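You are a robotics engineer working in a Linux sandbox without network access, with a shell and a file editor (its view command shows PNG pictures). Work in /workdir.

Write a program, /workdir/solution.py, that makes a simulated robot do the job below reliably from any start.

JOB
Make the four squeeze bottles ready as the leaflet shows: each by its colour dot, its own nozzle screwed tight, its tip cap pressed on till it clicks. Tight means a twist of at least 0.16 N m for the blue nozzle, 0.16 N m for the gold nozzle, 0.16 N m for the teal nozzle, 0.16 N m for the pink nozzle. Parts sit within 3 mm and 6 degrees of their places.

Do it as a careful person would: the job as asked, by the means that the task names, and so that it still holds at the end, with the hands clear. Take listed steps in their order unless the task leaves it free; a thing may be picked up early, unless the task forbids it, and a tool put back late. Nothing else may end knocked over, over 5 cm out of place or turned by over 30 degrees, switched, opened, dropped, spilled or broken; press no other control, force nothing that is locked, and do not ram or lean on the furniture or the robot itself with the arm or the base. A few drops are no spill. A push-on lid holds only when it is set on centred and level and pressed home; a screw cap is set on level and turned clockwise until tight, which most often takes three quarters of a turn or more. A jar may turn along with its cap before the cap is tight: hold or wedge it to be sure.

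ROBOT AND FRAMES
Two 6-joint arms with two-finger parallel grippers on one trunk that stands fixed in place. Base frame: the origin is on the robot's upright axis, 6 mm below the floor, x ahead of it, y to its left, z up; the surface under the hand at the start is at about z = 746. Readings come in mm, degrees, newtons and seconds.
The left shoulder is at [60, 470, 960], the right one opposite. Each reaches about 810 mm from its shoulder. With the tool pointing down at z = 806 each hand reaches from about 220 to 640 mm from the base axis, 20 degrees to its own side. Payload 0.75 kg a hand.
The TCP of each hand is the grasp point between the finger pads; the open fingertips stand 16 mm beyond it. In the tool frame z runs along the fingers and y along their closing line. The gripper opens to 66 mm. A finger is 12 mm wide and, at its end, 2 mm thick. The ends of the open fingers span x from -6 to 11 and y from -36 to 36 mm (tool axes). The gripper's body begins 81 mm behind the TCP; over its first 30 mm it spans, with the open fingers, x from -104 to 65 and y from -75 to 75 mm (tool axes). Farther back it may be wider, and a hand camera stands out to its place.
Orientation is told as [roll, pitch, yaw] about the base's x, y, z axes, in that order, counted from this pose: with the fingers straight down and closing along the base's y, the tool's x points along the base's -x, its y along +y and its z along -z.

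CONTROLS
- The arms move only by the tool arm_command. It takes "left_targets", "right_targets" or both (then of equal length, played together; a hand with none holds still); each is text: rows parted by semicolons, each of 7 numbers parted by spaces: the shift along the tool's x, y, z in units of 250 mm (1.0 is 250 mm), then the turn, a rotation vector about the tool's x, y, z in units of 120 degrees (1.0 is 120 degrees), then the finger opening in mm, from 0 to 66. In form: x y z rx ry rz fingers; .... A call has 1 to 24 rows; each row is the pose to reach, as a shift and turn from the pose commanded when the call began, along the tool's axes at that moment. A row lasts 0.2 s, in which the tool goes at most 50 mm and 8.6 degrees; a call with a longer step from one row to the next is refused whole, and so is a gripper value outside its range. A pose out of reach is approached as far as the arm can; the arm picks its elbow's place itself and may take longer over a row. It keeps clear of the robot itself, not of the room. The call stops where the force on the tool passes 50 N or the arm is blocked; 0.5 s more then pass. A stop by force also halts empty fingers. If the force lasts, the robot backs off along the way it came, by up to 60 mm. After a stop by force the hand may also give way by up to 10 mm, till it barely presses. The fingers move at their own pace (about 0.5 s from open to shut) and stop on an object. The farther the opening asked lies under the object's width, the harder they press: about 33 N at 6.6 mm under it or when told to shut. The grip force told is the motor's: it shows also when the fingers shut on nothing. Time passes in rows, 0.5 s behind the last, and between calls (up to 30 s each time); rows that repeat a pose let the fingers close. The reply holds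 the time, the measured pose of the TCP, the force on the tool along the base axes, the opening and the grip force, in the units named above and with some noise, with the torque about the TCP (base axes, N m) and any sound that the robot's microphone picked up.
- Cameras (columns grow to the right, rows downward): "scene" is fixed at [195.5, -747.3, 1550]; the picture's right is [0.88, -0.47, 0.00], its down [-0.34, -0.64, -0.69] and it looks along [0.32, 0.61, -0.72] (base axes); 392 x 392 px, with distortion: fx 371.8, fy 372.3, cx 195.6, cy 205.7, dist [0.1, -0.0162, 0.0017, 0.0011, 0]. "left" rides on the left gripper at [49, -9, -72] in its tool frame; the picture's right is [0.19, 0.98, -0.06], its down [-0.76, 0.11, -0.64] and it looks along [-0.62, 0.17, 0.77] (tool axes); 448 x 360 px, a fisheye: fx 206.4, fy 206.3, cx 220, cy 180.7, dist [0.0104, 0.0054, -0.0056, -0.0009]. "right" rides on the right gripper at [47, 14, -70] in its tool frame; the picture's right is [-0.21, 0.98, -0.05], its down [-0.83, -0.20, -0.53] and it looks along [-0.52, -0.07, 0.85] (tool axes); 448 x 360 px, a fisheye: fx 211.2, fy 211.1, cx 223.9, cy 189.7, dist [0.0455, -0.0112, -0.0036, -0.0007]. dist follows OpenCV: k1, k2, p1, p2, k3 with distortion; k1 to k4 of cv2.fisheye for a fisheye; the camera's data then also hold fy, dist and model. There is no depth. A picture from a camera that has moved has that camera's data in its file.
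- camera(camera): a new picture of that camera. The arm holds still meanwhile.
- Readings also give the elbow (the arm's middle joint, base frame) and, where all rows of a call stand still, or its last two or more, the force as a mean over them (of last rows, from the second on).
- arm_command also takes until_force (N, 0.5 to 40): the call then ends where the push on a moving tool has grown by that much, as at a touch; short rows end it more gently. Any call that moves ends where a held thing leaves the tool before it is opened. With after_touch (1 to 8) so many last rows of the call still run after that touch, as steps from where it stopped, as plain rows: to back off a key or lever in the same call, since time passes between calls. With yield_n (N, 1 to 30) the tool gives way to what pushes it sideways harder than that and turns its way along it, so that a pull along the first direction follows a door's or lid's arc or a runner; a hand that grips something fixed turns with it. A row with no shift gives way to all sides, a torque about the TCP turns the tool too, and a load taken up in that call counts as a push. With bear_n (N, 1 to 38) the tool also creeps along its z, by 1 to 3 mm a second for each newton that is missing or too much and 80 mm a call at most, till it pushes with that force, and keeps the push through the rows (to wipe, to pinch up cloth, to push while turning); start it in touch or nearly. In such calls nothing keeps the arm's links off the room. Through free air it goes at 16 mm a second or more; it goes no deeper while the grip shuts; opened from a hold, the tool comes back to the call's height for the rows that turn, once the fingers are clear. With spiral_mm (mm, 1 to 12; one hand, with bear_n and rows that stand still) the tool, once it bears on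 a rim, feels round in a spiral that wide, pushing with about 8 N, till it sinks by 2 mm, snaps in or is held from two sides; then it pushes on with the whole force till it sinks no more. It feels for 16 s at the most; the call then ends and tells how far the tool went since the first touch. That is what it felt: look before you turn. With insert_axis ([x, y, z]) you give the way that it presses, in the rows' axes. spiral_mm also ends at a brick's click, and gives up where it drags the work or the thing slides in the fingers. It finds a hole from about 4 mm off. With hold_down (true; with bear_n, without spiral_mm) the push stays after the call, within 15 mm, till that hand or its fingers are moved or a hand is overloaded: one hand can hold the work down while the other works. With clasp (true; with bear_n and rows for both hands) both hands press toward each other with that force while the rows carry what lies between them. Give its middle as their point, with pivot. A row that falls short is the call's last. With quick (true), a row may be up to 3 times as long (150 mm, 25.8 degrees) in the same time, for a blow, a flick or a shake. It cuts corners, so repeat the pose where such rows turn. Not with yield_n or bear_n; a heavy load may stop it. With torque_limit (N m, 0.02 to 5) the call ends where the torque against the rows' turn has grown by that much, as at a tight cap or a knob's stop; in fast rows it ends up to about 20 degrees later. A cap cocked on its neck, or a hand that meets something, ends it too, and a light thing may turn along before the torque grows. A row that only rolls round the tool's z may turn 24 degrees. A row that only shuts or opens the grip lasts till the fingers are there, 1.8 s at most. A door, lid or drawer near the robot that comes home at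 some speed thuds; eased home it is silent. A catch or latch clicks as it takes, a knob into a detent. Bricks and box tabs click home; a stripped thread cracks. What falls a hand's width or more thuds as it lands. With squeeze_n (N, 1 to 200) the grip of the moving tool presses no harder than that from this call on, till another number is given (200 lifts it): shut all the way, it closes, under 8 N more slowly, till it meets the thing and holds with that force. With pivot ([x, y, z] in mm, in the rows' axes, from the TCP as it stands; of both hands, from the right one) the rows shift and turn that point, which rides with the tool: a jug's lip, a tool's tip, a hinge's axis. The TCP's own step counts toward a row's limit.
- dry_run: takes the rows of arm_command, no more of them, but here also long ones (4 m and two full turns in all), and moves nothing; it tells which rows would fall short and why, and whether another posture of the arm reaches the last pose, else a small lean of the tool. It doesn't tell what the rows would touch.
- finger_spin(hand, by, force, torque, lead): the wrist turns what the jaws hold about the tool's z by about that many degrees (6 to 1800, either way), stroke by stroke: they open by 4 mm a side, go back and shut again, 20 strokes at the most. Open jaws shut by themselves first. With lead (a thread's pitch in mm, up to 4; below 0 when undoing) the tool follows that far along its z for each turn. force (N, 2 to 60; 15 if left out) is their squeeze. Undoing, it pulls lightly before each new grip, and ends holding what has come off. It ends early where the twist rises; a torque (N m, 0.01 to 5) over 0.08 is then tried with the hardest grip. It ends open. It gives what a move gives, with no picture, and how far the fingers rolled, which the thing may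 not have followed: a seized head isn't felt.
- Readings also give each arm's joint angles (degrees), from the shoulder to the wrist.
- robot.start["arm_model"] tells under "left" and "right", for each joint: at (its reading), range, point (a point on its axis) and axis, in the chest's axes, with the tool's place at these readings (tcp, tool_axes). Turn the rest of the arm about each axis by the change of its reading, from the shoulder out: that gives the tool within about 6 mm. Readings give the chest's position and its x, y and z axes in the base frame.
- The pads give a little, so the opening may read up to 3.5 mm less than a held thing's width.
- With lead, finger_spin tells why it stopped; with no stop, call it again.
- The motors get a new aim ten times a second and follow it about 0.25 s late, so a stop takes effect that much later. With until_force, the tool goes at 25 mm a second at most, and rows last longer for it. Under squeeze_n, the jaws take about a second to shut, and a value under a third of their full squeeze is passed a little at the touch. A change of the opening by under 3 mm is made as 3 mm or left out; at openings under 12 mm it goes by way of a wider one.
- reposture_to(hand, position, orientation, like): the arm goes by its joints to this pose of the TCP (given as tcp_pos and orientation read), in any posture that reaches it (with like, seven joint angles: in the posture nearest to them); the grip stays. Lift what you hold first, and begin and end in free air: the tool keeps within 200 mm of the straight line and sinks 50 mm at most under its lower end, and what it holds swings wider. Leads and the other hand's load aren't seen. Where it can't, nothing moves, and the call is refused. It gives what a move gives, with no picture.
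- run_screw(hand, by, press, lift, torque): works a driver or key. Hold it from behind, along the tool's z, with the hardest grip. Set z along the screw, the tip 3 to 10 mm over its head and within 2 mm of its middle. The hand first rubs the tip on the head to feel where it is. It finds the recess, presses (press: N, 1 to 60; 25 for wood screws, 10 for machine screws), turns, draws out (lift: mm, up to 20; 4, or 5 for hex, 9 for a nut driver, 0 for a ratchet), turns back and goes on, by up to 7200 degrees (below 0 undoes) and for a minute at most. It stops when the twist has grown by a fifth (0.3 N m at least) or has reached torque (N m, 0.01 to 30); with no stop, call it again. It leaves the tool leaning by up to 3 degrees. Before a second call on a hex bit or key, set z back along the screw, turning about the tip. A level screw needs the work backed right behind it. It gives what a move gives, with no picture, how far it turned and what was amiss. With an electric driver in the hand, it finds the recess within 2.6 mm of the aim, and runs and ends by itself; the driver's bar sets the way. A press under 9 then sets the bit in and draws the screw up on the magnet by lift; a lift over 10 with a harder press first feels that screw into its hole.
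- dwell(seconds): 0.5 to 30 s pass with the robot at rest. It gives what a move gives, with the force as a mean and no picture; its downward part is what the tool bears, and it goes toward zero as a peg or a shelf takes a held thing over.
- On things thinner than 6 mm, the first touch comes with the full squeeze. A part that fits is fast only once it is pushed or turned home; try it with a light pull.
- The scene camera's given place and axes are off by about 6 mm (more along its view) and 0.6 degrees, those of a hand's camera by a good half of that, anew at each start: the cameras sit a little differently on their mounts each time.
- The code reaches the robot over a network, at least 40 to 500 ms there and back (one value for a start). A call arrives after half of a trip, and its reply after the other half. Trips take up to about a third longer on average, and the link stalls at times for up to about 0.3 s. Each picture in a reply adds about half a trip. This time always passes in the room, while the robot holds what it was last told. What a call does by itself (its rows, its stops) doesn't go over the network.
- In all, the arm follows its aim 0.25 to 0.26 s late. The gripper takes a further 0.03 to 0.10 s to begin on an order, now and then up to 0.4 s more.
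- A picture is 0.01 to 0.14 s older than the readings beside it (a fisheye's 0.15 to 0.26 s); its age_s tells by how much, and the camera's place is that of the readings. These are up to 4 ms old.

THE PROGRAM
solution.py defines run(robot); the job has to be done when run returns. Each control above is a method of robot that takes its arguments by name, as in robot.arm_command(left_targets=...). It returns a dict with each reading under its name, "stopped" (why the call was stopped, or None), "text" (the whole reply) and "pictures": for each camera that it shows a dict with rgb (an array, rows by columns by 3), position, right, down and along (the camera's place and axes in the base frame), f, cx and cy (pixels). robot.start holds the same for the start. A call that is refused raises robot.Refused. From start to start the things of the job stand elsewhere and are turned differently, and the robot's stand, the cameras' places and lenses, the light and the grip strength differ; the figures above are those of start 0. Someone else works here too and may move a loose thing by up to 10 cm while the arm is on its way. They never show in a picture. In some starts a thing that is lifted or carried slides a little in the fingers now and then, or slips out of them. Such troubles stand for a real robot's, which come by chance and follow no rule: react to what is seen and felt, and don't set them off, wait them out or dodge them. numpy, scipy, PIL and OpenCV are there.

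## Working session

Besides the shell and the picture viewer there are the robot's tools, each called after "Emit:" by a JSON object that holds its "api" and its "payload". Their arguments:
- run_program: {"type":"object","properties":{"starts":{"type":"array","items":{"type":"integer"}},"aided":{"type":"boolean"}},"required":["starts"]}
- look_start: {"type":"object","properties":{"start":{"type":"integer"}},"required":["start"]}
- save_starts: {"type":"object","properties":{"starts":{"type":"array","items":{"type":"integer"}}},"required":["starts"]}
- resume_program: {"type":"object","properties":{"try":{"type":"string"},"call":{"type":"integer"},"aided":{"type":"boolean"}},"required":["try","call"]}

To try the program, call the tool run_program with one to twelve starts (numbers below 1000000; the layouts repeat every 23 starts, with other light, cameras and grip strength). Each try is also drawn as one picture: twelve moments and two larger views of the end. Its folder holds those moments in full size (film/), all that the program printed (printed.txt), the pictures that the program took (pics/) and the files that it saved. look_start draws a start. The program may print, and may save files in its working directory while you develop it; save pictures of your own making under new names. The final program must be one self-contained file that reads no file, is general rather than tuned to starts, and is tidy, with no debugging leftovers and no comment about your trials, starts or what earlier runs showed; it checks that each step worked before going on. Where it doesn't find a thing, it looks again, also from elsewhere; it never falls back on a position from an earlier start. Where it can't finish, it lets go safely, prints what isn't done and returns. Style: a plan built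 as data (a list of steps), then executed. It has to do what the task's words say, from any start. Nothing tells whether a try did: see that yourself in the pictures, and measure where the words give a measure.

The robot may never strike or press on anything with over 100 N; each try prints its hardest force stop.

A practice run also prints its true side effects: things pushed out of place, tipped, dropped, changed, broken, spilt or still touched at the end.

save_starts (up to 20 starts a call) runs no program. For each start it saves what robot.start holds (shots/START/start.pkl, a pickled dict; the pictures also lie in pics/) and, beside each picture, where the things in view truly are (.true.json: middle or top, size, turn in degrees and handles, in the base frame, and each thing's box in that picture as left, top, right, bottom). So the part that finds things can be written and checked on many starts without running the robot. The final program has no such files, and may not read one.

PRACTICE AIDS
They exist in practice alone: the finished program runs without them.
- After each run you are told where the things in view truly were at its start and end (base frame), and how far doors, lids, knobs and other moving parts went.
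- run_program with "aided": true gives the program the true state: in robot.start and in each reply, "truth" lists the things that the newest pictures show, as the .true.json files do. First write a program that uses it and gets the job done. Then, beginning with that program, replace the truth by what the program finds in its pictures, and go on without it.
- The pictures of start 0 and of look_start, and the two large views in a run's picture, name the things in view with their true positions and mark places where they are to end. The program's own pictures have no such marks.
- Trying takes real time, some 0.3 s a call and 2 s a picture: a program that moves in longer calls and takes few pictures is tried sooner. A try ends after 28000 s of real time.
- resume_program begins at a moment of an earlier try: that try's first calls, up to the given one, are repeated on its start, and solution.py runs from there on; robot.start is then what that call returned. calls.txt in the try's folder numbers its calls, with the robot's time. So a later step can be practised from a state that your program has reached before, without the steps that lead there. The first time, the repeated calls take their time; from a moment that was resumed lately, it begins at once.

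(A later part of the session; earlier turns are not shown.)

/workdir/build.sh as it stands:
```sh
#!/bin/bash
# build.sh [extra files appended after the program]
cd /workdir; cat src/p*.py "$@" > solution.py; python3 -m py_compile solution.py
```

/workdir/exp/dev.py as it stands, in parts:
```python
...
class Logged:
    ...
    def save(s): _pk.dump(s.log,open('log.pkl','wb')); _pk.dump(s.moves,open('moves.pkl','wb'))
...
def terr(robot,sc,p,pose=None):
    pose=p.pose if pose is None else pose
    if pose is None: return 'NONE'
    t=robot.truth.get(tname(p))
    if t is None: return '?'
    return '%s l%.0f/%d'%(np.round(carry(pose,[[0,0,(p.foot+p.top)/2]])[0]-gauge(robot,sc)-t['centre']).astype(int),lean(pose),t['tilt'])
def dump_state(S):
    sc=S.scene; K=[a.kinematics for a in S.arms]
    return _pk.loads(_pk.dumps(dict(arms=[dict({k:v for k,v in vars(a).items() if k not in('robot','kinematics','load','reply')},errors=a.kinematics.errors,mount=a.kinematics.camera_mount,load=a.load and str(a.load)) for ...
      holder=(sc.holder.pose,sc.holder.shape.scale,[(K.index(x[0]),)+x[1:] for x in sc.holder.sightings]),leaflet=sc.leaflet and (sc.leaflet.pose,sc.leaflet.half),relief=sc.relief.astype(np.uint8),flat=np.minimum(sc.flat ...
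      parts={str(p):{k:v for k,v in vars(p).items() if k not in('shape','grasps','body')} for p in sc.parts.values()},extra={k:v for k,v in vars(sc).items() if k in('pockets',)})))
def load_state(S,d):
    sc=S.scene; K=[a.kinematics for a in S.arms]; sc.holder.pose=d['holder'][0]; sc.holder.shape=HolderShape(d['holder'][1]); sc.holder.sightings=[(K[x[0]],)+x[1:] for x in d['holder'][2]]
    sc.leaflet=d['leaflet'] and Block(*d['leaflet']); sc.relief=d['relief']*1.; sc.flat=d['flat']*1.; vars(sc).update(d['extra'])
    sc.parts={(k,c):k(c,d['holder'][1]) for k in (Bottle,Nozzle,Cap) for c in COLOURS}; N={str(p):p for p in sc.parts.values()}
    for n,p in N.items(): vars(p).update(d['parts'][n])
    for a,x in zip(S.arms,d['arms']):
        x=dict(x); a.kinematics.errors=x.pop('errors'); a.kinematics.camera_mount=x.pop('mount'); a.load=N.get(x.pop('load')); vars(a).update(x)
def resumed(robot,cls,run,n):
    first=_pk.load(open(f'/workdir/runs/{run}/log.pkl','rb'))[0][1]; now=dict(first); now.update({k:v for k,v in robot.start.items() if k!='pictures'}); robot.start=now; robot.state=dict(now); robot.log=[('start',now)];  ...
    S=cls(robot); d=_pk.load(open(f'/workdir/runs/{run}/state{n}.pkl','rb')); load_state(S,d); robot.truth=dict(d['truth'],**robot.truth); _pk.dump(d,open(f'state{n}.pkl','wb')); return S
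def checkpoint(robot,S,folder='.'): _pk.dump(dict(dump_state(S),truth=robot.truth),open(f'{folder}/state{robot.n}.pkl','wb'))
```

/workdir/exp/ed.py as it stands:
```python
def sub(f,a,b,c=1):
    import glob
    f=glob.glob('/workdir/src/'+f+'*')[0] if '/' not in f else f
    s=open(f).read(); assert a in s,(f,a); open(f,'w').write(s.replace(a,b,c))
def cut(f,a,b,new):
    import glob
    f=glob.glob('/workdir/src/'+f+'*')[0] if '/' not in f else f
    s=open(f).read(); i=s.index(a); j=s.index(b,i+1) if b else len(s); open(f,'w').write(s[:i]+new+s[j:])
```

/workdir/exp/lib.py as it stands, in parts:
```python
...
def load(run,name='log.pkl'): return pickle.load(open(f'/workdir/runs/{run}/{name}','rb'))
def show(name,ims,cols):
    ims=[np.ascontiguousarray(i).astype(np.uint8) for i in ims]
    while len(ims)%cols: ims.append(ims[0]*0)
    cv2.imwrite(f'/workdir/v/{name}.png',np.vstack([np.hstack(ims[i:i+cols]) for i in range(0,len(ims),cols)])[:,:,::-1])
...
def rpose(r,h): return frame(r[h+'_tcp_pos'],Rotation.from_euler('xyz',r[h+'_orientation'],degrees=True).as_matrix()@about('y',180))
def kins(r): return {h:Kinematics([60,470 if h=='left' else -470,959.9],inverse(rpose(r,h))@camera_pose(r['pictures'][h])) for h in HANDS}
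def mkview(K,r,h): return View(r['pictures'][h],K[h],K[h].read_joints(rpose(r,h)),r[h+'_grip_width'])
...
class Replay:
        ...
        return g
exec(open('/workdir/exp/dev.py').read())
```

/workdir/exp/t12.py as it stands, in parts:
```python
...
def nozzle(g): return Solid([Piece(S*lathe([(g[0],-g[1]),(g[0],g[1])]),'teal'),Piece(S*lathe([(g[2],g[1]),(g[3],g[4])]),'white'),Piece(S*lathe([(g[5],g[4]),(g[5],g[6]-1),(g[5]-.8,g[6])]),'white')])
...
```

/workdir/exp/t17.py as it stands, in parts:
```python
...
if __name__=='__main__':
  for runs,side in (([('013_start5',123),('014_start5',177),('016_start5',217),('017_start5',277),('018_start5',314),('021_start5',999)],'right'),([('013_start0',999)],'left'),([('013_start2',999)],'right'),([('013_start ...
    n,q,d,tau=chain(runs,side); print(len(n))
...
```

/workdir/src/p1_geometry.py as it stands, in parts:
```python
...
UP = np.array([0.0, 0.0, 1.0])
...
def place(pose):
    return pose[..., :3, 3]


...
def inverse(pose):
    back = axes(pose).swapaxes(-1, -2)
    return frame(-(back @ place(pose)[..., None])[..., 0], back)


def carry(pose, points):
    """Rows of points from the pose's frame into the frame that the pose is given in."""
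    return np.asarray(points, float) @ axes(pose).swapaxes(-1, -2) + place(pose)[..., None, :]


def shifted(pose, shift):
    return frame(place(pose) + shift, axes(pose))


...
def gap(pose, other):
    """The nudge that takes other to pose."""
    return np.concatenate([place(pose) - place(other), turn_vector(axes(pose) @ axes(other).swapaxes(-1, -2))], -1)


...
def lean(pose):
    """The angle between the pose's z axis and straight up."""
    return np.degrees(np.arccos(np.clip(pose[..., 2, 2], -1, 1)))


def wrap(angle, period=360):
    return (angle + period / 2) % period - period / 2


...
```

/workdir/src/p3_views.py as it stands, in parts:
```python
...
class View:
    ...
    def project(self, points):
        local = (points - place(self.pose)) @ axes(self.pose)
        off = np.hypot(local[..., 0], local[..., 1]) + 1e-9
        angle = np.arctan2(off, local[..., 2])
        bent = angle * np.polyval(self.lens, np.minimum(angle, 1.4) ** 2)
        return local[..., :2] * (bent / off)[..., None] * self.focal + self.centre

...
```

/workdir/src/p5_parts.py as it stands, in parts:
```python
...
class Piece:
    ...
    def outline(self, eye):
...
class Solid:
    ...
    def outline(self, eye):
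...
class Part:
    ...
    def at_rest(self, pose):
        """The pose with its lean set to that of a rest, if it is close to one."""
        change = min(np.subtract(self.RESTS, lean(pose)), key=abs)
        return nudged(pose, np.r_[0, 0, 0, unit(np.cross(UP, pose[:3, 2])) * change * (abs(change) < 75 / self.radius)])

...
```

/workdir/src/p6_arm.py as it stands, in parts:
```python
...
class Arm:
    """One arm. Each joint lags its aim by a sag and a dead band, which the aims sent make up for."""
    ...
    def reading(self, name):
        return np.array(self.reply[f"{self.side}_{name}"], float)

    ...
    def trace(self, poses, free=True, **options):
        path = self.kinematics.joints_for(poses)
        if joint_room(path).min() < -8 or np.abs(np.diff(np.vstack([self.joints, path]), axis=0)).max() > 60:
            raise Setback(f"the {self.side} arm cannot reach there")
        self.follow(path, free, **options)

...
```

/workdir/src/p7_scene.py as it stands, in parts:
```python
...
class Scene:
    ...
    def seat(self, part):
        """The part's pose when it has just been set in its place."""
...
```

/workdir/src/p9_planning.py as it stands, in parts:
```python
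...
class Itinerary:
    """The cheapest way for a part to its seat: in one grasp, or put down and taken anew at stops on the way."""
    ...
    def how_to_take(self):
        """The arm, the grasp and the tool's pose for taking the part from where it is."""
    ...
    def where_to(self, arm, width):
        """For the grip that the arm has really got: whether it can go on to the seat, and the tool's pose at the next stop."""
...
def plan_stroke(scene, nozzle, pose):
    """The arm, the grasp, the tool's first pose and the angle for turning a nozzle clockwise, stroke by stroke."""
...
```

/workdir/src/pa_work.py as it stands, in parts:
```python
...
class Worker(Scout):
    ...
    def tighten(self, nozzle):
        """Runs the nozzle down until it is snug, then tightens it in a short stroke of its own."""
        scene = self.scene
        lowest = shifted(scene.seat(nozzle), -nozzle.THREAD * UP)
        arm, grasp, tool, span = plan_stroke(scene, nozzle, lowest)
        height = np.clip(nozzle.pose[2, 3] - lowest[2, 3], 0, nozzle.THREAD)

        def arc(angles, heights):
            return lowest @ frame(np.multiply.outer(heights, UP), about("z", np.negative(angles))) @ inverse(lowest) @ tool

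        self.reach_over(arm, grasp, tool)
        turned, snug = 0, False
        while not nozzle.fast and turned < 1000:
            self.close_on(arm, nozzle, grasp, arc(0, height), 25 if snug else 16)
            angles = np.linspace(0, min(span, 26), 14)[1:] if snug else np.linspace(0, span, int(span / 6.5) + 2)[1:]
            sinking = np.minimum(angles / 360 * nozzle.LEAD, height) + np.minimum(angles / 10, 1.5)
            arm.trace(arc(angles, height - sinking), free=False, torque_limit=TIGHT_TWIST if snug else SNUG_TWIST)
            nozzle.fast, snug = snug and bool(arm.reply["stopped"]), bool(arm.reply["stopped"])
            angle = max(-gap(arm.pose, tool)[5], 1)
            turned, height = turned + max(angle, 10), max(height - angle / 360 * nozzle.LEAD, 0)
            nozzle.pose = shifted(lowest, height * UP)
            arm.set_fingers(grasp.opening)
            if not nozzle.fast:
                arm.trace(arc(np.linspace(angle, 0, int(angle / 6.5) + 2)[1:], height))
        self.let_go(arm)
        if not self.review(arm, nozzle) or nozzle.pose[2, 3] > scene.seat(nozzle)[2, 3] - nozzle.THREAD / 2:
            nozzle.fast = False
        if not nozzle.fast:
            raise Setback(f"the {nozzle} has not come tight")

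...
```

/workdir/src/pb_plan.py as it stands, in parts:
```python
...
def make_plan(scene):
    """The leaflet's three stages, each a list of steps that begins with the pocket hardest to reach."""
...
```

```bash
cd /workdir && df -h . | tail -1; du -sh runs; ls runs/014_start5/pics | head -8; ls runs/013_start5/pics | head -12; head -5 runs/014_start5/calls.txt | cut -c1-150
cat > exp/hook.py <<'E'
_R=[None,None]; _T0=_time.time()
def _say(*a): print('[%d %ds]'%(_R[0].n,_time.time()-_T0),*a,flush=True)
def _short(x):
    if isinstance(x,Arm): return x.side[0].upper()
    if isinstance(x,Part): return str(x)
    if isinstance(x,Grasp): return 'pitch%d/w%d'%(round(wrap(np.degrees(np.arctan2(x.grip[0,2],x.grip[2,2]))-180)),x.width)
    if isinstance(x,np.ndarray) and x.shape==(4,4): return '%s t%d'%(place(x).round().astype(int),180-lean(x))
    if isinstance(x,(bool,np.bool_,float,int)): return '%.3g'%x
    if isinstance(x,tuple): return '('+' '.join(map(_short,x))+')'
    return ''
def _trace(cls,name,before=True,after=None):
    f=getattr(cls,name)
    def g(s,*a,**k):
        if before: _say(name,*map(_short,a))
        r=f(s,*a,**k)
        if after: _say('  ',name,'->',_short(r),after(s,*a))
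        return r
    setattr(cls,name,g)
_fit=fit_shape
def fit_shape(shape,pose,views,*a,**k):
    f=_fit(shape,pose,views,*a,**k); who=_sys._getframe(1).f_code.co_name
    if who in('check_grip','pick_up','sight_seat','review','track_holder'): _say('     fit',who,'q%.2f/%d'%(f.quality,f.tried),gap(f.pose,pose).round(1)); _R[0].fits.append((_R[0].n,who,[(_px(shape,pose,v),_px(shape,f.pose,v),v.n) for v in views]))
    return f
def _px(shape,pose,v): return v.project(carry(pose,shape.outline(carry(inverse(pose),[place(v.pose)])[0])[0])).astype(np.float32)
_look=Arm.look
def _look2(s): v=_look(s); v.n=_R[0].n; _R[0].log[-1]=(_sys._getframe(1).f_code.co_name,_R[0].log[-1][1]); return v
Arm.look=_look2
def _te(s,p): return terr(_R[0],s.scene,p) if 'squeeze bottle holder' in _R[0].truth else (p.pose is not None and _short(p.pose))
for _n in('mount','tighten','pick_up','put_down','set_in_place','find','find_holder','clear_hands'): _trace(Worker,_n)
_trace(Worker,'inspect',False,lambda s,a,p:_te(s,p)); _trace(Worker,'review',False,lambda s,a,p:(_te(s,p),p.fast,p.seated and gap(p.pose,s.scene.seat(p))[:3].round(1)))
_trace(Worker,'check_grip',False,lambda s,a:_te(s,a.load))
_trace(Worker,'close_on',False,lambda s,a,p,g,t,q:'w%.1f %s'%(a.opening-g.width,gap(a.pose,t).round(1)))
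_trace(Worker,'survey',False,lambda s:(s.scene.dots,[_te(s,p) for p in s.scene.parts.values()]))
_trace(Arm,'lower',False,lambda s,t,c:gap(s.pose,t).round(1)); _trace(Arm,'press',False,lambda s,*a:s.sounds)
_play=Arm.play
def _play2(s,steps,**k):
    p=s.pose; _play(s,steps,**k)
    if 'torque_limit' in k: _say('     turn',k['torque_limit'],gap(s.pose,p).round(),'Mz',s.reading('ft_torque')[2],(s.reply['stopped'] or '')[:18])
    if s.reply.get('heard'): _say('     HEARD',s.reply['heard'],s.reading('contact_force'))
Arm.play=_play2
_attempt=attempt
def attempt(robot,action,*a):
    if _R[1].scene.parts: checkpoint(robot,_R[1])
    ok=_attempt(robot,action,*a); robot.fails+=not ok
    if robot.fails>=MAXFAIL or _time.time()-_T0>MAXTIME: raise SystemError('enough')
    return ok
_run,_Worker=run,Worker
def run(robot):
    robot=Logged(robot); robot.fits=[]; robot.fails=0; _R[0]=robot; _init=Worker.__init__
    if FROM: W=resumed(robot,Worker,*FROM); Worker.survey=lambda s:None
    else: W=Worker(robot)
    _R[1]=W; Worker.__init__=lambda s,r:vars(s).update(vars(W))
    import io,contextlib; out=io.StringIO()
    try:
        with contextlib.redirect_stdout(out): _run(robot)
    except SystemError: pass
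    finally:
        open('trace.txt','w').write(out.getvalue()); robot.save(); _pk.dump(robot.fits,open('fits.pkl','wb'))
        print('\n'.join(l[:110] for l in out.getvalue().split('\n') if l and l[0]!='[')[-700:]); _say('cpu %d'%_time.process_time())
E
cat > dev.sh <<'E'
#!/bin/bash
# dev.sh [maxfail] [maxtime] [run call]: build with tracing
cd /workdir; echo "MAXFAIL,MAXTIME,FROM=${1:-8},${2:-2400},$( [ -n "$3" ] && echo "('$3',$4)" || echo None)" > exp/cfg.py; ./build.sh exp/dev.py exp/hook.py exp/cfg.py
E
chmod +x dev.sh
python3 - <<'E'
exec(open('/workdir/exp/ed.py').read())
sub('/workdir/exp/dev.py',"if k in('pockets',)","if k in('dots',)")
sub('/workdir/exp/dev.py',"vars(sc).update(d['extra'])","sc.dots=('blue','gold','teal','pink'); vars(sc).update(d['extra'])")
sub('pa','''        scene = self.scene
        lowest =''','''        if nozzle.fast:
            return
        scene = self.scene
        lowest =''')
E
cat > exp/t18.py <<'E'
from lib import *
for run,n in (('013_start5',123),('013_start0',124),('013_start2',126),('013_start3',128)):
    R=Replay(run); W=Worker(R); load_state(W,load(run,f'state{n}.pkl')); sc=W.scene; print(run)
    for stage in make_plan(sc):
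        for st in stage:
            p=st.part; out=[]; t=time.time(); p.pose=p.at_rest(p.pose)
            try:
                for k in range(4):
                    it=Itinerary(sc,p); a,g,T=it.how_to_take(); a.grip=g.grip; ok,T2=it.where_to(a,g.width); p.pose=T2@g.grip
                    out.append('%s%d t%d>%d'%(a.side[0],[x is g for x in p.grasps].index(True)*10-140,180-lean(T),180-lean(T2))+('' if ok else ' @%d,%d l%d'%(*place(p.pose)[:2],lean(p.pose))))
                    if ok: break
            except Setback as e: out.append(str(e))
            p.pose=sc.seat(p); p.seated=True
            if isinstance(p,Nozzle):
                p.pose=shifted(p.pose,-6*UP)
                try: a,g,T,sp=plan_stroke(sc,p,p.pose); out.append('screw %s%d span %d'%(a.side[0],[x is g for x in p.grasps].index(True)*10-140,sp))
                except Setback as e: out.append(str(e))
            print('  ',p,'%.1fs'%(time.time()-t),' | '.join(out))
E
cd exp; python3 t18.py
```

```text
/dev/vda        252G  2.3G   79G   3% /
539M	runs
154_left.json
154_left.png
155_right.json
155_right.png
160_right.json
160_right.png
164_right.json
164_right.png
000_left.json
000_left.png
000_right.json
000_right.png
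000_scene.json
000_scene.png
007_left.json
007_left.png
009_left.json
009_left.png
012_left.json
012_left.png
1 0.8 s reposture_to
2 1.7 s reposture_to
3 3.7 s arm_command
4 9.1 s arm_command
5 11.6 s arm_command
013_start5
   blue bottle 0.1s l30 t30>30
   gold bottle 1.0s l20 t20>19 @384,240 l0 | l-40 t40>40
   teal bottle 1.0s l0 t0>0 @324,0 l0 | r-60 t60>60
   pink bottle 1.0s l-50 t50>50 @324,-216 l0 | r0 t0>0
   blue nozzle 0.4s r-50 t40>50 | screw l30 span 100
   gold nozzle 0.5s r-40 t50>40 | screw r-40 span 60
   teal nozzle 0.5s r-40 t50>40 | screw r0 span 130
   pink nozzle 0.5s r-40 t50>40 | screw r0 span 140
   blue tip cap 0.3s r50 t39>50
   gold tip cap 0.2s r-50 t39>50
   teal tip cap 0.3s r-60 t30>60
   pink tip cap 0.3s r50 t39>50
013_start0
   pink bottle 0.7s l10 t10>10 @324,0 l0 | r-50 t50>50
   teal bottle 0.7s l40 t40>40 @324,0 l0 | r-50 t50>50
   gold bottle 0.8s l-50 t49>50 @359,-204 l0 | r0 t0>0
   blue bottle 0.8s l10 t10>10 @324,0 l0 | r-50 t50>50
   pink nozzle 0.3s r70 t22>70 | screw r40 span 80
   teal nozzle 2.1s r-110 t22>20 @360,-204 l90 | r-40 t50>40 | screw r20 span 100
   gold nozzle 0.4s r-70 t22>70 | screw r0 span 140
   blue nozzle 0.4s r0 t0>0 | screw r0 span 140
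   pink tip cap 0.2s r-80 t10>80
   teal tip cap 0.3s r-40 t50>40
   gold tip cap 0.2s r-40 t49>40
   blue tip cap 0.3s r-50 t40>50
013_start2
   teal bottle 1.0s r420 t51>54 @324,-180 l0 | l40 t40>40
   pink bottle 0.1s l20 t20>19
   gold bottle 1.0s l0 t0>0 @348,156 l0 | r50 t50>50
   blue bottle 1.0s l40 t40>40 @324,-180 l0 | r0 t0>0
   teal nozzle 0.3s r-80 t14>80 | screw l30 span 100
   pink nozzle 0.4s r-80 t14>80 | screw l10 span 110
   gold nozzle 0.4s r-40 t50>40 | screw r-40 span 80
   blue nozzle 0.4s r-80 t14>80 | screw r0 span 140
   teal tip cap 2.9s r-80 t9>10 @408,-288 l90 | r70 t19>70
   pink tip cap 2.6s r120 t30>30 @324,0 l90 | l-80 t10>80
   gold tip cap 0.3s r-50 t39>50
   blue tip cap 0.4s r-60 t30>60
013_start3
   pink bottle 0.1s l50 t50>50
   teal bottle 0.1s l-50 t50>50
   gold bottle 0.1s l70 t69>70
   blue bottle 0.9s l40 t40>40 @324,0 l0 | r60 t59>59
   pink nozzle 0.2s r60 t31>59 | screw l50 span 40
   teal nozzle 0.2s r-40 t52>40 | screw r40 span 70
   gold nozzle 2.4s r110 t22>20 @420,-264 l90 | r-30 t59>30 | screw r30 span 120
   blue nozzle 0.4s r0 t0>0 | screw r0 span 140
   pink tip cap 2.3s r-130 t49>40 @420,-264 l90 | r-50 t40>50
   teal tip cap 0.2s r-50 t40>50
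   gold tip cap 0.2s r-40 t49>40
   blue tip cap 0.2s r-80 t10>80
```

```bash
cd /workdir && ./dev.sh 5 1500 013_start5 123
```

```text
(no output)
```

Emit:
{"api": "resume_program", "payload": {"try": "013_start5", "call": 123, "aided": true}}

```text
start 5: the program crashed; ended at 1800 s after 783 calls; force stops 0; side effects: none; picture: runs/028_start5/film.png
truly, at the start (base frame, mm): squeeze bottle holder middle [467.0, -100.0, 769.0], turned -93.0 degrees; blue squeeze bottle middle [509.0, 341.0, 807.0], turned -178.0 degrees; gold squeeze bottle middle [608.0, 135.0, 807.0], turned 152.0 degrees; teal squeeze bottle middle [407.0, 131.0, 797.0], turned -53.0 degrees; pink squeeze bottle middle [549.0, 200.0, 807.0], turned 22.0 degrees; blue nozzle middle [462.0, -557.0, 773.0], turned 78.0 degrees; gold nozzle middle [437.0, -435.0, 773.0], turned 49.0 degrees; teal nozzle middle [508.0, -457.0, 773.0], turned -179.0 degrees; pink nozzle middle [543.0, -369.0, 773.0], turned 131.0 degrees; blue tip cap middle [257.0, -300.0, 755.0], turned 39.0 degrees; gold tip cap middle [297.0, -454.0, 765.0], turned 66.0 degrees; teal tip cap middle [334.0, -327.0, 765.0], turned -98.0 degrees; pink tip cap middle [341.0, -457.0, 765.0], turned 34.0 degrees; nozzle board middle [428.0, -430.0, 754.0], turned -103.0 degrees; bottle board middle [576.0, 216.0, 754.0], turned -118.0 degrees
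truly, at the end (base frame, mm): squeeze bottle holder middle [467.0, -100.0, 769.0], turned -94.0 degrees; blue squeeze bottle middle [481.0, -3.0, 809.0], turned -94.0 degrees; gold squeeze bottle middle [477.0, -68.0, 809.0], turned 84.0 degrees; teal squeeze bottle middle [473.0, -133.0, 809.0], turned 84.0 degrees; pink squeeze bottle middle [469.0, -198.0, 809.0], turned -6.0 degrees; blue nozzle middle [481.0, -3.0, 867.0], turned -36.0 degrees; gold nozzle middle [477.0, -68.0, 866.0], turned 164.0 degrees; teal nozzle middle [473.0, -133.0, 866.0], turned 154.0 degrees; pink nozzle middle [469.0, -198.0, 866.0], turned 153.0 degrees; blue tip cap middle [481.0, -3.0, 886.0], turned -170.0 degrees; gold tip cap middle [477.0, -68.0, 885.0], turned 171.0 degrees; teal tip cap middle [333.0, -325.0, 765.0], turned -2.0 degrees; pink tip cap middle [338.0, -455.0, 765.0], turned -68.0 degrees; bottle rack leaflet middle [754.0, -173.0, 882.0], turned -104.0 degrees; bottle board middle [576.0, 216.0, 754.0], turned -118.0 degrees; nozzle board middle [424.0, -429.0, 754.0], turned -104.0 degrees
ozzle has not come tight
[906 1166s] cpu 29
Traceback (most recent call last):
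  File "solution.py", line 1823, in run
    with contextlib.redirect_stdout(out): _run(robot)
                                          ~~~~^^^^^^^
  File "solution.py", line 1725, in run
    carry_out(robot, worker, stage)
    ~~~~~~~~~^^^^^^^^^^^^^^^^^^^^^^
  File "solution.py", line 1715, in carry_out
    step.done = all(attempt(robot, action, worker, step.part) for action in step.actions)
                ~~~^^^^^^^^^^^^^^^^^^^^^^^^^^^^^^^^^^^^^^^^^^^^^^^^^^^^^^^^^^^^^^^^^^^^^^
  File "solution.py", line 1715, in <genexpr>
    step.done = all(attempt(robot, action, worker, step.part) for action in step.actions)
                    ~~~~~~~^^^^^^^^^^^^^^^^^^^^^^^^^^^^^^^^^^
  File "solution.py", line 1812, in attempt
    ok=_attempt(robot,action,*a); robot.fails+=not ok
  File "solution.py", line 1703, in attempt
    action(*arguments)
    ~~~~~~^^^^^^^^^^^^
  File "solution.py", line 1783, in g
    r=f(s,*a,**k)
  File "solution.py", line 1604, in mount
    (self.set_in_place if arrives else self.put_down)(arm, tool)
    ~~~~~~~~~~~~~~~~~~~~~~~~~~~~~~~~~~~~~~~~~~~~~~~~~^^^^^^^^^^^
  File "solution.py", line 1783, in g
    r=f(s,*a,**k)
  File "solution.py", line 1583, in set_in_place
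    if not self.review(arm, part):
           ~~~~~~~~~~~^^^^^^^^^^^
  File "solution.py", line 1783, in g
    r=f(s,*a,**k)
  File "solution.py", line 1334, in review
    fit = fit_shape(scene.solid([part]), part.pose, views, [0.5, 0.5, 2, 0.1, 0.1, 1], (6, 4, 2, 1.5))
  File "solution.py", line 1789, in fit_shape
    f=_fit(shape,pose,views,*a,**k); who=_sys._getframe(1).f_code.co_name
  File "solution.py", line 356, in fit_shape
    edges = [find_edges(shape, pose, view, reach, mask) for view, mask in zip(views, masks)]
             ~~~~~~~~~~^^^^^^^^^^^^^^^^^^^^^^^^^^^^^^^^
  File "solution.py", line 330, in find_edges
    clear = sample(free, lines, cv2.INTER_NEAREST) > 0
            ~~~~~~^^^^^^^^^^^^^^^^^^^^^^^^^^^^^^^^
  File "solution.py", line 215, in sample
    values = cv2.remap(image, pixels[None] if flat else pixels, None, smooth)
cv2.error: OpenCV(4.12.0) /io/opencv/modules/imgproc/src/imgwarp.cpp:1703: error: (-215:Assertion failed) !_map1.empty() in function 'remap'
```

```bash
cd /workdir; cat > exp/tr.sh <<'E'
#!/bin/bash
# tr.sh run [first] [last]: compact trace
awk -v a=${2:-0} -v b=${3:-99999} '{ if ($0 ~ /^\[/) n=substr($1,2)+0; if (n>=a && n<=b) print }' /workdir/runs/$1/trace.txt | sed -E 's/^\[([0-9]+) [0-9]+s\]/\1/; s/ +/ /g; s/\[ /[/g; s/\. / /g; s/\.\]/]/g; s/ \]/]/g; s/-0([] ])/0\1/g; s/array//; s/ 0 0 0\]/]/' 
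E
chmod +x exp/tr.sh; exp/tr.sh 028_start5 | grep -v 'close_on\|check_grip ->' | cut -c1-100 | head -210 | paste -sd'|' | fold -w 4000
```

```text
123 mount blue bottle|130 inspect -> [1 1 1] l0/0|130 pick_up L blue bottle pitch30/w39 [511 341 832] t29|135 fit pick_up q0.66/114 [0.2 0.5 -0.5 -0.6 -0.2 -0.2]|142 fit check_grip q0.51/115 [0.3 -0.1 -0.5 -0.3 -0.5 -0.3]|142 set_in_place L [483 -4 835] t29|146 fit check_grip q0.52/116 [0 0.1 -0.1 0.2 0.2 0.3]|146 fit track_holder q0.85/40 [1.3 0.6 0.7 0 0 0.2]|155 lower -> 0.55 [0.5 -0.8 0.6 0 -0.2 -0.2]|159 press -> 0 |166 fit track_holder q0.70/61 [-1.2 0.2 0 -0.3 -0.1 0]|166 fit review q0.56/202 [-0.2 0.8 0.6 0 0.1 0.2]|166 fit review q0.55/203 [0 0 0]|166 review -> 1 ('[0 0 0] l0/0', False, ([0.4, 0.2, 0.2]))|166 mount gold bottle|172 inspect -> [1 0 1] l0/0|172 pick_up L gold bottle pitch20/w39 [611 135 832] t20|175 fit pick_up q0.70/125 [-0.2 0.2 -0.1 0.4 -0.2 0]|180 fit check_grip q0.52/119 [0 0.1 -0.1 -0.1 -0.5 0]|180 put_down L [323 0 817] t18|183 fit check_grip q0.57/119 [0 0 -0.1 0.3 0 0]|188 lower -> 0.915 [0.4 -1 0.9 -0.1 0.1 0.3]|203 inspect -> [0 -1 0] l0/0|203 pick_up R gold bottle pitch10/w39 [324 0 821] t10|206 fit pick_up q0.63/145 [-1.3 -1.1 -1.3 0.3 -0.5 0.2]|212 fit check_grip q0.41/116 [0.7 0.9 0.8 0.4 -1.7 0.2]|212 set_in_place R [477 -69 830] t8|215 fit check_grip q0.44/116 [-0.1 0.2 -0.3 0.1 0.5 0.1]|215 fit track_holder q0.88/135 [0.6 -0.3 0.2 0 0 -0.3]|224 lower -> 0.976 [-0.3 -0.2 1 -0.3 0.1 0]|228 press -> 0 |234 fit track_holder q0.85/154 [0 -0.8 -0.3 -0.2 -0.1 0.1]|234 fit review q0.63/231 [0.8 1.1 -0.2 0.1 0 1.3]|234 fit review q0.63/231 [0 0 0 0 0 0.4]|234 review -> 1 ('[-1 1 0] l0/0', False, ([-0.6, -0.1, 0.2]))|234 mount teal bottle|242 inspect -> [1 1 0] l0/0|242 pick_up R teal bottle pitch60/w39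 [409 130 821] t60|248 fit pick_up q0.62/100 [-0.1 -0.1 0 -0.5 -0.3 0.3]|254 fit check_grip q0.56/123 [-0.2 0 -1.1 0.2 -0.4 0.4]|254 set_in_place R [474 -136 832] t59|259 fit check_grip q0.45/122 [-0.1 0 -0.1 0.3 -0.2 0.1]|259 fit track_holder q0.79/27 [0 -0.3 -0.3 0.1 0 -0.4]|259 fit track_holder q0.81/27 [-0.2 0.7 -0.4 0.1 0 -1.3]|259 find_holder R|266 fit track_holder q0.44/302 [0.2 0.2 0.6 -0.1 0 -0.3]|266 fit track_holder q0.45/302 [-0.2 -1.5 0.6 -0.1 0 -0.3]|266 fit track_holder q0.44/302 [-0.5 -1.6 0.6 -0.1 0 -0.4]|266 fit track_holder q0.45/302 [-0.3 -2.1 0.6 -0.1 0 -0.3]|266 fit track_holder q0.44/302 [-0.4 -2.2 0.6 -0.1 0 -0.5]|Setback: the holder is not to be seen|266 clear_hands|268 fit check_grip q0.46/122 [0.1 0.2 0.2 0 0 -0.1]|268 put_down R [323 -216 820] t58|272 fit check_grip q0.53/122 [0 0.2 0 0 -0.1 0.4]|277 lower -> 0.882 [0.1 -0.1 0.9 0 -0.2 -0.2]|280 mount teal bottle|287 inspect -> [0 0 0] l0/0|287 pick_up R teal bottle pitch0/w39 [325 -215 820] t0|290 fit pick_up q0.70/148 [-1.3 -0.2 -0.7 0.2 -0.2 0.1]|295 fit check_grip q0.53/114 [1 0.5 0.7 -0.7 -0.3 0.3]|295 set_in_place R [475 -133 829] t0|299 fit check_grip q0.36/113 [0.1 0.7 -0.6 -0.8 0.2 0.1]|299 fit track_holder q0.81/30 [0.2 0.7 0.4 0 0 -0.1]|308 lower -> 0.858 [-0.9 0 0.9 0 0.2 0]|312 press -> 0 |318 fit track_holder q0.88/123 [0.2 -0.5 0.1 0 -0.1 -0.1]|318 fit review q0.54/231 [-0.1 -0.1 0 0 0 0.2]|318 fit review q0.56/231 [0 0 0 0 0 -0.1]|318 review -> 1 ('[0 1 0] l0/0', False, ([-1.3, -0.4, 0.5]))|318 mount pink bottle|327 inspect -> [1 2 1] l0/0|327 pick_up L pink bottle pitch10/w39 [552 199 831] t9|331 fit pick_up q0.72/146 [-0.8 0.2 -0.7 -0.1 -0.4 -0.2]|337 fit check_grip q0.61/116 [0.4 -0.7 0.2 -0.4 -0.4 -0.2]|337 put_down L [324 -1 819] t9|339 fit check_grip q0.60/116 [0.1 0 -0.2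 0.2 0 0.1]|344 lower -> 0.706 [0.3 -0.7 0.7 -0.1 -0.2 -0.1]|357 inspect -> [-1 1 0] l0/0|357 pick_up R pink bottle pitch0/w39 [325 -2 820] t0|361 fit pick_up q0.67/148 [-0.2 0.2 -0.5 -0.6 -0.6 0]|367 fit check_grip q0.55/116 [0.5 -0.5 0.3 0.5 -0.1 0.7]|367 set_in_place R [470 -200 833] t0|370 fit check_grip q0.46/116 [-0.2 0.2 -0.2 0.2 -0.2 0.1]|370 fit track_holder q0.81/28 [0.3 0.5 -0.1 0 0 -0.1]|379 lower -> 1.05 [0.6 0.5 1.1 0 -0.1 0]|383 press -> 0 |389 fit track_holder q0.61/36 [2.6 -1.7 0 0 0 -1.8]|389 find_holder R|396 fit 
track_holder q0.76/114 [-0.8 -0.5 0.8 0.1 0 0.1]|396 fit review q0.63/232 [0.4 0.3 -0.2 0 -0.1 -0.6]|396 fit review q0.63/232 [0 0 0 0 -0.1 0]|396 review -> 1 ('[-1 1 1] l0/0', False, ([0.8, -0.1, 1.2]))|396 mount blue nozzle|403 inspect -> [-1 1 0] l90/90|403 pick_up R blue nozzle pitch-50/w29 [461 -566 782] t39|407 fit pick_up q0.65/103 [0.6 -0.5 0.4 0 0 -0.1]|414 fit check_grip q0.51/60 [0.2 -0.4 1.2 -0.3 0 0]|414 set_in_place R [476 -5 865] t50|419 fit check_grip q0.40/61 [0.1 0.3 0.1 -0.2 0.3 0]|419 fit track_holder q0.80/21 [0.2 1.6 0.2 0 0 0.3]|419 fit track_holder q0.01/128 [0.1 4.1 0 0 0 6.4]|419 fit track_holder q0.01/126 [-2 3.7 -0.2 0 0 8.8]|419 fit track_holder q0.01/126 [0.1 2.1 0 0 0 6.8]|419 fit track_holder q0.00/127 [-4.1 1.5 -0.1 0 0 1.1]|419 fit sight_seat q0.63/16 [-1.1 1.2 -0.1]|425 lower -> 0.877 [-0.1 -0.3 0.9 -0.2 0.2 0]|429 press -> 0 |436 fit track_holder q0.85/73 [-0.2 0.6 -0.5]|436 fit review q0.68/211 [0.1 -1.6 -0.6 -0.1 -0.1 0.4]|436 fit review q0.67/123 [0 0.2 0 0 0 -0.2]|436 review -> 1 ('[-1 0 0] l0/0', False, ([-0.1, -0.5, 0.8]))|436 tighten blue nozzle|448 turn 0.08 [-1 3 -2 0 0 -110] Mz 0.11 |453 turn 0.08 [-3 4 -1 0 0 -110] Mz 0.13 |458 turn 0.08 [-3 3 -1 0 0 -111] Mz 0.13 |463 turn 0.08 [-1 0 5 0 -1 -3]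 Mz -0.06 stopped in row 3 (|470 turn 0.22 [0 0 0 0 0 -26] Mz 0.08 |475 turn 0.08 [-1 0 3 0 0 -14] Mz -0.08 stopped in row 3 (|481 turn 0.22 [-2 1 6 0 -1 -3] Mz -0.12 stopped in row 4 (|489 fit track_holder q0.77/16 [0.5 -0.1 -0.2 0.1 0 0.3]|489 fit track_holder q0.04/74 [7.4 3.3 0 0 0 -0.6]|489 fit track_holder q0.08/94 [4.6 1.5 0.1 0 0 -0.1]|489 fit track_holder q0.76/17 [2.8 -2.8 -0.1 0.1 0 -5.7]|489 fit track_holder q0.05/76 [-2.2 -5.1 0 0 0 3.1]|489 fit track_holder q0.08/62 [-15.9 -1.8 -0.1 0 0 -4.1]|489 fit track_holder q0.76/17 [2.6 -2.4 -0.1 0.1 0 -5.6]|489 find_holder R|496 fit track_holder q0.73/161 [0 -0.6 0.5 0.1 0 0]|496 fit review q0.65/187 [-0.6 1.1 1.4 0 0 -0.5]|496 fit review q0.63/123 [-0.1 -0.1 0.6]|496 review -> 1 ('[-1 1 1] l0/0', True, ([-0.1, -0.1, -2.5]))|Setback: the blue nozzle has not come tight|496 clear_hands|496 mount blue nozzle|496 tighten blue nozzle|508 turn 0.08 [-2 3 -1 1 0 -111] Mz 0.11 |514 turn 0.08 [-1 4 0 0 -1 -96] Mz -0.2 stopped in row 16 |524 turn 0.22 [-1 0 5 0 -1 -3] Mz -0.14 stopped in row 4 (|532 fit track_holder q0.77/22 [-0.1 0.6 0.2 0.1 0 0.3]|532 fit track_holder q0.04/75 [7.9 4.1 -0.1 0 0 -0.3]|532 fit track_holder q0.05/71 [5.6 4.7 -0.3 0 0 -0.9]|532 fit track_holder q0.10/92 [1.7 1.1 0.1 0 0 -0.7]|532 fit track_holder q0.12/93 [3.9 1 0.4 0 0 1.1]|532 fit track_holder q0.78/22 [2.6 -2.3 0.2 0.1 0 -4.8]|532 fit track_holder q0.79/22 [2.6 -2.4 0.3 0.1 0 -5]|532 fit track_holder q0.06/79 [-6.3 -7.1 0.4 -0.1 0 0.2]|532 fit track_holder q0.11/103 [-5.9 -4.6 -0.1 0 0 -3.9]|532 fit track_holder q0.06/86 [-2 -2.1 -0.2 0 0 3.5]|532 fit track_holder q0.12/104 [-1.8 -6.6 -1.8 0 0.1 -3]|532 fit track_holder q0.79/22 [1.7 -1.4 0.3 0.1 0 -4.5]|532 fit track_holder q0.80/22 [1.9 -1.5 0.3 0.1 0 -4.5]|532 find_holder R|539 fit track_holder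 q0.73/162 [-0.4 -0.3 0.9]|539 fit review q0.68/190 [0.1 0.1 -0.4 0 0 -1]|539 fit review q0.61/122 [0 -0.1 0.2 0 0 -0.1]|539 review -> 1 ('[-1 1 1] l0/0', True, ([-0.1, -0.1, -4.1]))|539 mount gold nozzle|545 inspect -> [0 1 1] l90/90|545 pick_up R gold nozzle pitch-40/w29 [433 -443 782] t50|550 fit pick_up q0.58/98 [0.2 0.5 -1.2 0.3 -0.3 -0.3]|557 fit check_grip q0.45/57 [-0.2 0 0.1 -0.1 0.1 -0.1]|557 set_in_place R [470 -70 867] t40|562 fit check_grip q0.50/57 [0.2 -0.1 0 0 -0.4 0]|562 fit track_holder q0.75/26 [0.8 0.8 0.3 0 0 0.2]|562 fit sight_seat q0.73/21 [0.3 -0.4 0]|568 lower -> 0.259 [0.4 0.5 0.3 -0.1 -0.1 0.3]|570 press -> 1 |576 fit track_holder q0.80/68 [0.4 0.9 0.8 0 0 0.2]|576 fit review q0.45/200 [-0.6 -0.6 2.3 0.2 0 -2.6]|576 fit review q0.59/119 [-0.1 -0.2 0.5 0 0 0.1]|576 review -> 1 ('[0 -1 1] l0/0', False, ([-0.1, 0.4, -1]))|576 tighten gold nozzle|583 turn 0.08 [1 2 -1 0 0 -130] Mz 0.06 |588 turn 
0.08 [0 1 -1 0 0 -130] Mz 0.04 |593 turn 0.08 [0 0 -1 0 0 -130] Mz 0.03 |599 turn 0.08 [0 0 -1 0 0 -130] Mz 0.08 |604 turn 0.08 [0 0 -1 0 0 -130] Mz 0.08 |610 turn 0.08 [0 1 0 0 0 -61] Mz -0.06 stopped in row 11 |616 turn 0.22 [-1 0 0 0 -1 -8] Mz -0.05 stopped in row 5 (|624 fit track_holder q0.85/85 [-0.1 -0.4 0.6 0.1 0 -0.1]|624 fit review q0.56/197 [0.3 0.8 -1.1 0 -0.1 -0.8]|624 fit review q0.58/105 [-0.2 0.2 0.1 0 0 -0.1]|624 review -> 1 ('[-1 0 1] l0/0', True, ([-0.3, 0.2, -5.9]))|624 mount teal nozzle|630 inspect -> [0 1 1] l90/90|630 pick_up R teal nozzle pitch-40/w29 [519 -454 783] t50|636 fit pick_up q0.61/99 [-0.7 -0.1 -1.2 0 0 0.5]|644 fit check_grip q0.55/53 [0.1 0.2 1.1 0 -0.6 0.7]|644 set_in_place R [467 -132 868] t41|648 fit check_grip q0.47/54 [0.3 0.2 0.1 -0.2 -0.4 0]|648 fit track_holder q0.79/29 [0.6 0.8 0.9 0 0 0.4]|648 fit sight_seat q0.75/20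 [0.1 -0.1 0]|654 lower -> -0.00721 [0.9 0.3 0 0.1 -0.2 -0.2]|656 press -> 1 |662 fit track_holder q0.82/83 [-0.2 -1.2 -0.3 0 0 -0.4]|662 fit review q0.58/180 [0.2 -0.2 1 0.1 -0.1 -1.7]|662 fit review q0.68/115 [0 0 0.1 0 0 -0.1]|662 review -> 1 ('[0 0 0] l0/0', False, ([0.8, -0.1, -0.9]))|662 tighten teal nozzle|669 turn 0.08 [-1 -1 -1 0 0 -140] Mz 0.08 |675 turn 0.08 [-3 -2 -1 0 0 -140] Mz 0.06 |686 turn 0.08 [-2 -5 -1 1 0 -140] Mz 0.06 |696 turn 0.08 [-1 -2 -1 1 0 -140] Mz 0.01 |705 turn 0.08 [-1 -3 -1 1 0 -140] Mz 0.08 |712 turn 0.08 [0 0 -1 0 0 -12] Mz -0.08 stopped in row 3 (|722 turn 0.22 [0 1 0 0 0 -9] Mz -0.1 stopped in row 6 (|729 fit track_holder q0.80/46 [-0.1 0.3 0.1 0.1 0 0]|729 fit review q0.63/178 [0.6 0.8 -1.1 0 0 -0.9]|729 fit review q0.62/113 [0 0 -0.1]
```

```bash
cd /workdir; exp/tr.sh 028_start5 436 485 | grep 'close_on\|turn' | cut -c1-100;  exp/tr.sh 028_start5 662 722 | grep 'close_on' | cut -c1-100; exp/tr.sh 028_start5 815 | grep -v 'track_h\|check_grip ->' | cut -c1-100 | paste -sd'|'; cat > exp/pf.py <<'E'
from lib import *
# pf.py run n1,n2,.. [crop] [cols]: pictures with the fits drawn (red: before, green: after)
run=sys.argv[1]; L={r['n']:(t,r) for t,r in load(run)[1:]}; F=load(run,'fits.pkl'); ims=[]; crop=int(sys.argv[3]) if len(sys.argv)>3 else 0
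ns=[]
for w in sys.argv[2].split(','): a,b=(w.split('-')*2)[:2] if '-' in w else (w,w); ns+=[n for n in L if int(a)<=n<=int(b)]
for n in ns:
    tag,r=L[n]; h=list(r['pictures'])[0]; im=np.asarray(r['pictures'][h]['rgb'],np.uint8); P=[(who,a,b) for m,who,vs in F for a,b,k in vs if k==n]; P=list({who:(who,a,b) for who,a,b in P[::-1]}.values())
    c=np.array([224,180]); w=360
    if crop:
        Q=[b for who,a,b in P if who!='track_holder' and len(b)]; w=crop
        if Q: c=np.vstack(Q).mean(0)
    k=330/w; o=c-w/2; im=cv2.warpAffine(im,np.array([[k,0,-o[0]*k],[0,k,-o[1]*k]]),(330,330),flags=cv2.INTER_CUBIC)
    for who,a,b in P:
        for x,y in (b-o)*k: cv2.circle(im,(int(round(x)),int(round(y))),1,(0,255,0) if who!='sight_seat' else (255,0,0),-1)
    cv2.putText(im,f"{n} {h[0]} {tag}",(2,12),0,.45,(255,255,0),1); ims.append(im)
show('a',ims,min(len(ims),int(sys.argv[4]) if len(sys.argv)>4 else 4))
E
cd exp; python3 pf.py 028_start5 259-266,385-389,419,485-489,860-906
```

```text
446 close_on -> w-0.9 [-1 0.2 2.1 0.1 0.3 0.1]
448 turn 0.08 [-1 3 -2 0 0 -110] Mz 0.11 
451 close_on -> w-1.3 [0.2 -0.8 0.4 0 0.1 0.3]
453 turn 0.08 [-3 4 -1 0 0 -110] Mz 0.13 
456 close_on -> w-1.3 [0.5 0.1 0.3 0.1 0.3 0.4]
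458 turn 0.08 [-3 3 -1 0 0 -111] Mz 0.13 
461 close_on -> w-0.9 [0.7 1.1 -0.1 0.6 0.3 0.1]
463 turn 0.08 [-1 0 5 0 -1 -3] Mz -0.06 stopped in row 3 (
468 close_on -> w-1.3 [-0.2 0.2 0.5 -0.1 0.1 0.2]
470 turn 0.22 [0 0 0 0 0 -26] Mz 0.08 
473 close_on -> w-0.9 [0.2 0 0.4 0 0.1 0]
475 turn 0.08 [-1 0 3 0 0 -14] Mz -0.08 stopped in row 3 (
479 close_on -> w-1.8 [1 0.1 0.2 0.1 0.1 0.3]
481 turn 0.22 [-2 1 6 0 -1 -3] Mz -0.12 stopped in row 4 (
667 close_on -> w-1.3 [-1.4 -0.5 -2.7 -0.2 0.3 0.2]
673 close_on -> w-1.1 [0.7 -0.3 -1.7 -0.5 0.2 0.2]
684 close_on -> w-1.6 [1.1 1.2 1.4 0.3 -0.3 0]
694 close_on -> w-1.1 [-0.4 -0.1 1 0 0.2 0]
703 close_on -> w-1.1 [0.5 0.3 1.7 0 -0.1 0]
710 close_on -> w-1.6 [0.9 0.6 0.7 0.2 0.2 -0.3]
720 close_on -> w-1.1 [-0.4 -0.1 0.5 -0.1 -0.1 -0.1]
816 close_on -> w-1.3 [0.8 -0.1 1.1 -0.1 -0.3 0.2]|818 turn 0.22 [1 0 0 0 0 -22] Mz -0.02 stopped in row 13 |826 fit review q0.55/175 [-1.1 -0.4 -1.2 0 -0.1 -0.5]|826 fit review q0.52/112 [-0.3 -0.6 0.1 0 0 -0.2]|826 review -> 1 ('[-1 -1 2] l0/0', True, ([-0.3, -0.6, -5.9]))|826 mount blue tip cap|833 inspect -> [-1 -1 -1] l90/90|833 pick_up R blue tip cap pitch50/w12 [265 -296 765] t40|836 fit pick_up q0.89/49 [0.3 0.6 -0.1]|840 close_on -> w-0.8 [-0.3 -1.1 -0.5 -0.4 0.2 -0.1]|842 fit check_grip q0.78/21 [0.1 0.4 -0.1 -0.1 0.1 0]|842 set_in_place R [473 -4 897] t49|846 fit check_grip q0.61/21 [0.1 0 0.1 0 0.1 0]|846 fit sight_seat q0.58/107 [0.2 -0.4 0.1]|854 lower -> 1.65 [0.6 0.8 1.7 0 -0.3 -0.1]|859 HEARD snap [1 2.3 24.2]|860 press -> 1 snap|867 fit review q0.67/186 [1.1 0.3 -0.5 0.2 0 0.8]|867 fit review q0.72/55 [0.2 -0.3 0]|867 review -> 1 ('[1 1 1] l0/0', True, ([0.4, 0.2, 0.5]))|867 mount gold tip cap|874 inspect -> [1 0 -1] l90/90|874 pick_up R gold tip cap pitch-70/w12 [299 -452 778] t19|878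 fit pick_up q0.83/47 [0.3 0 -0.1 0 0 0.1]|881 close_on -> w-0.8 [0.1 0.3 0.5 0 -0.2 0]|883 fit check_grip q0.73/16 [0 -0.6 0.6 0.2 -0.1 0]|883 set_in_place R [465 -69 891] t69|888 fit check_grip q0.71/17 [0.1 0.1 0.1]|888 fit sight_seat q0.43/21 [0.7 1 0.4]|896 lower -> 0.779 [0.3 -0.1 0.8 0.2 -0.1 -0.1]|898 HEARD snap [-0.5 -0.3 13.8]|899 press -> 1 snap|906 fit review q0.64/225 [-0.4 -0.2 -1.6 -0.3 0 -1.2]
```

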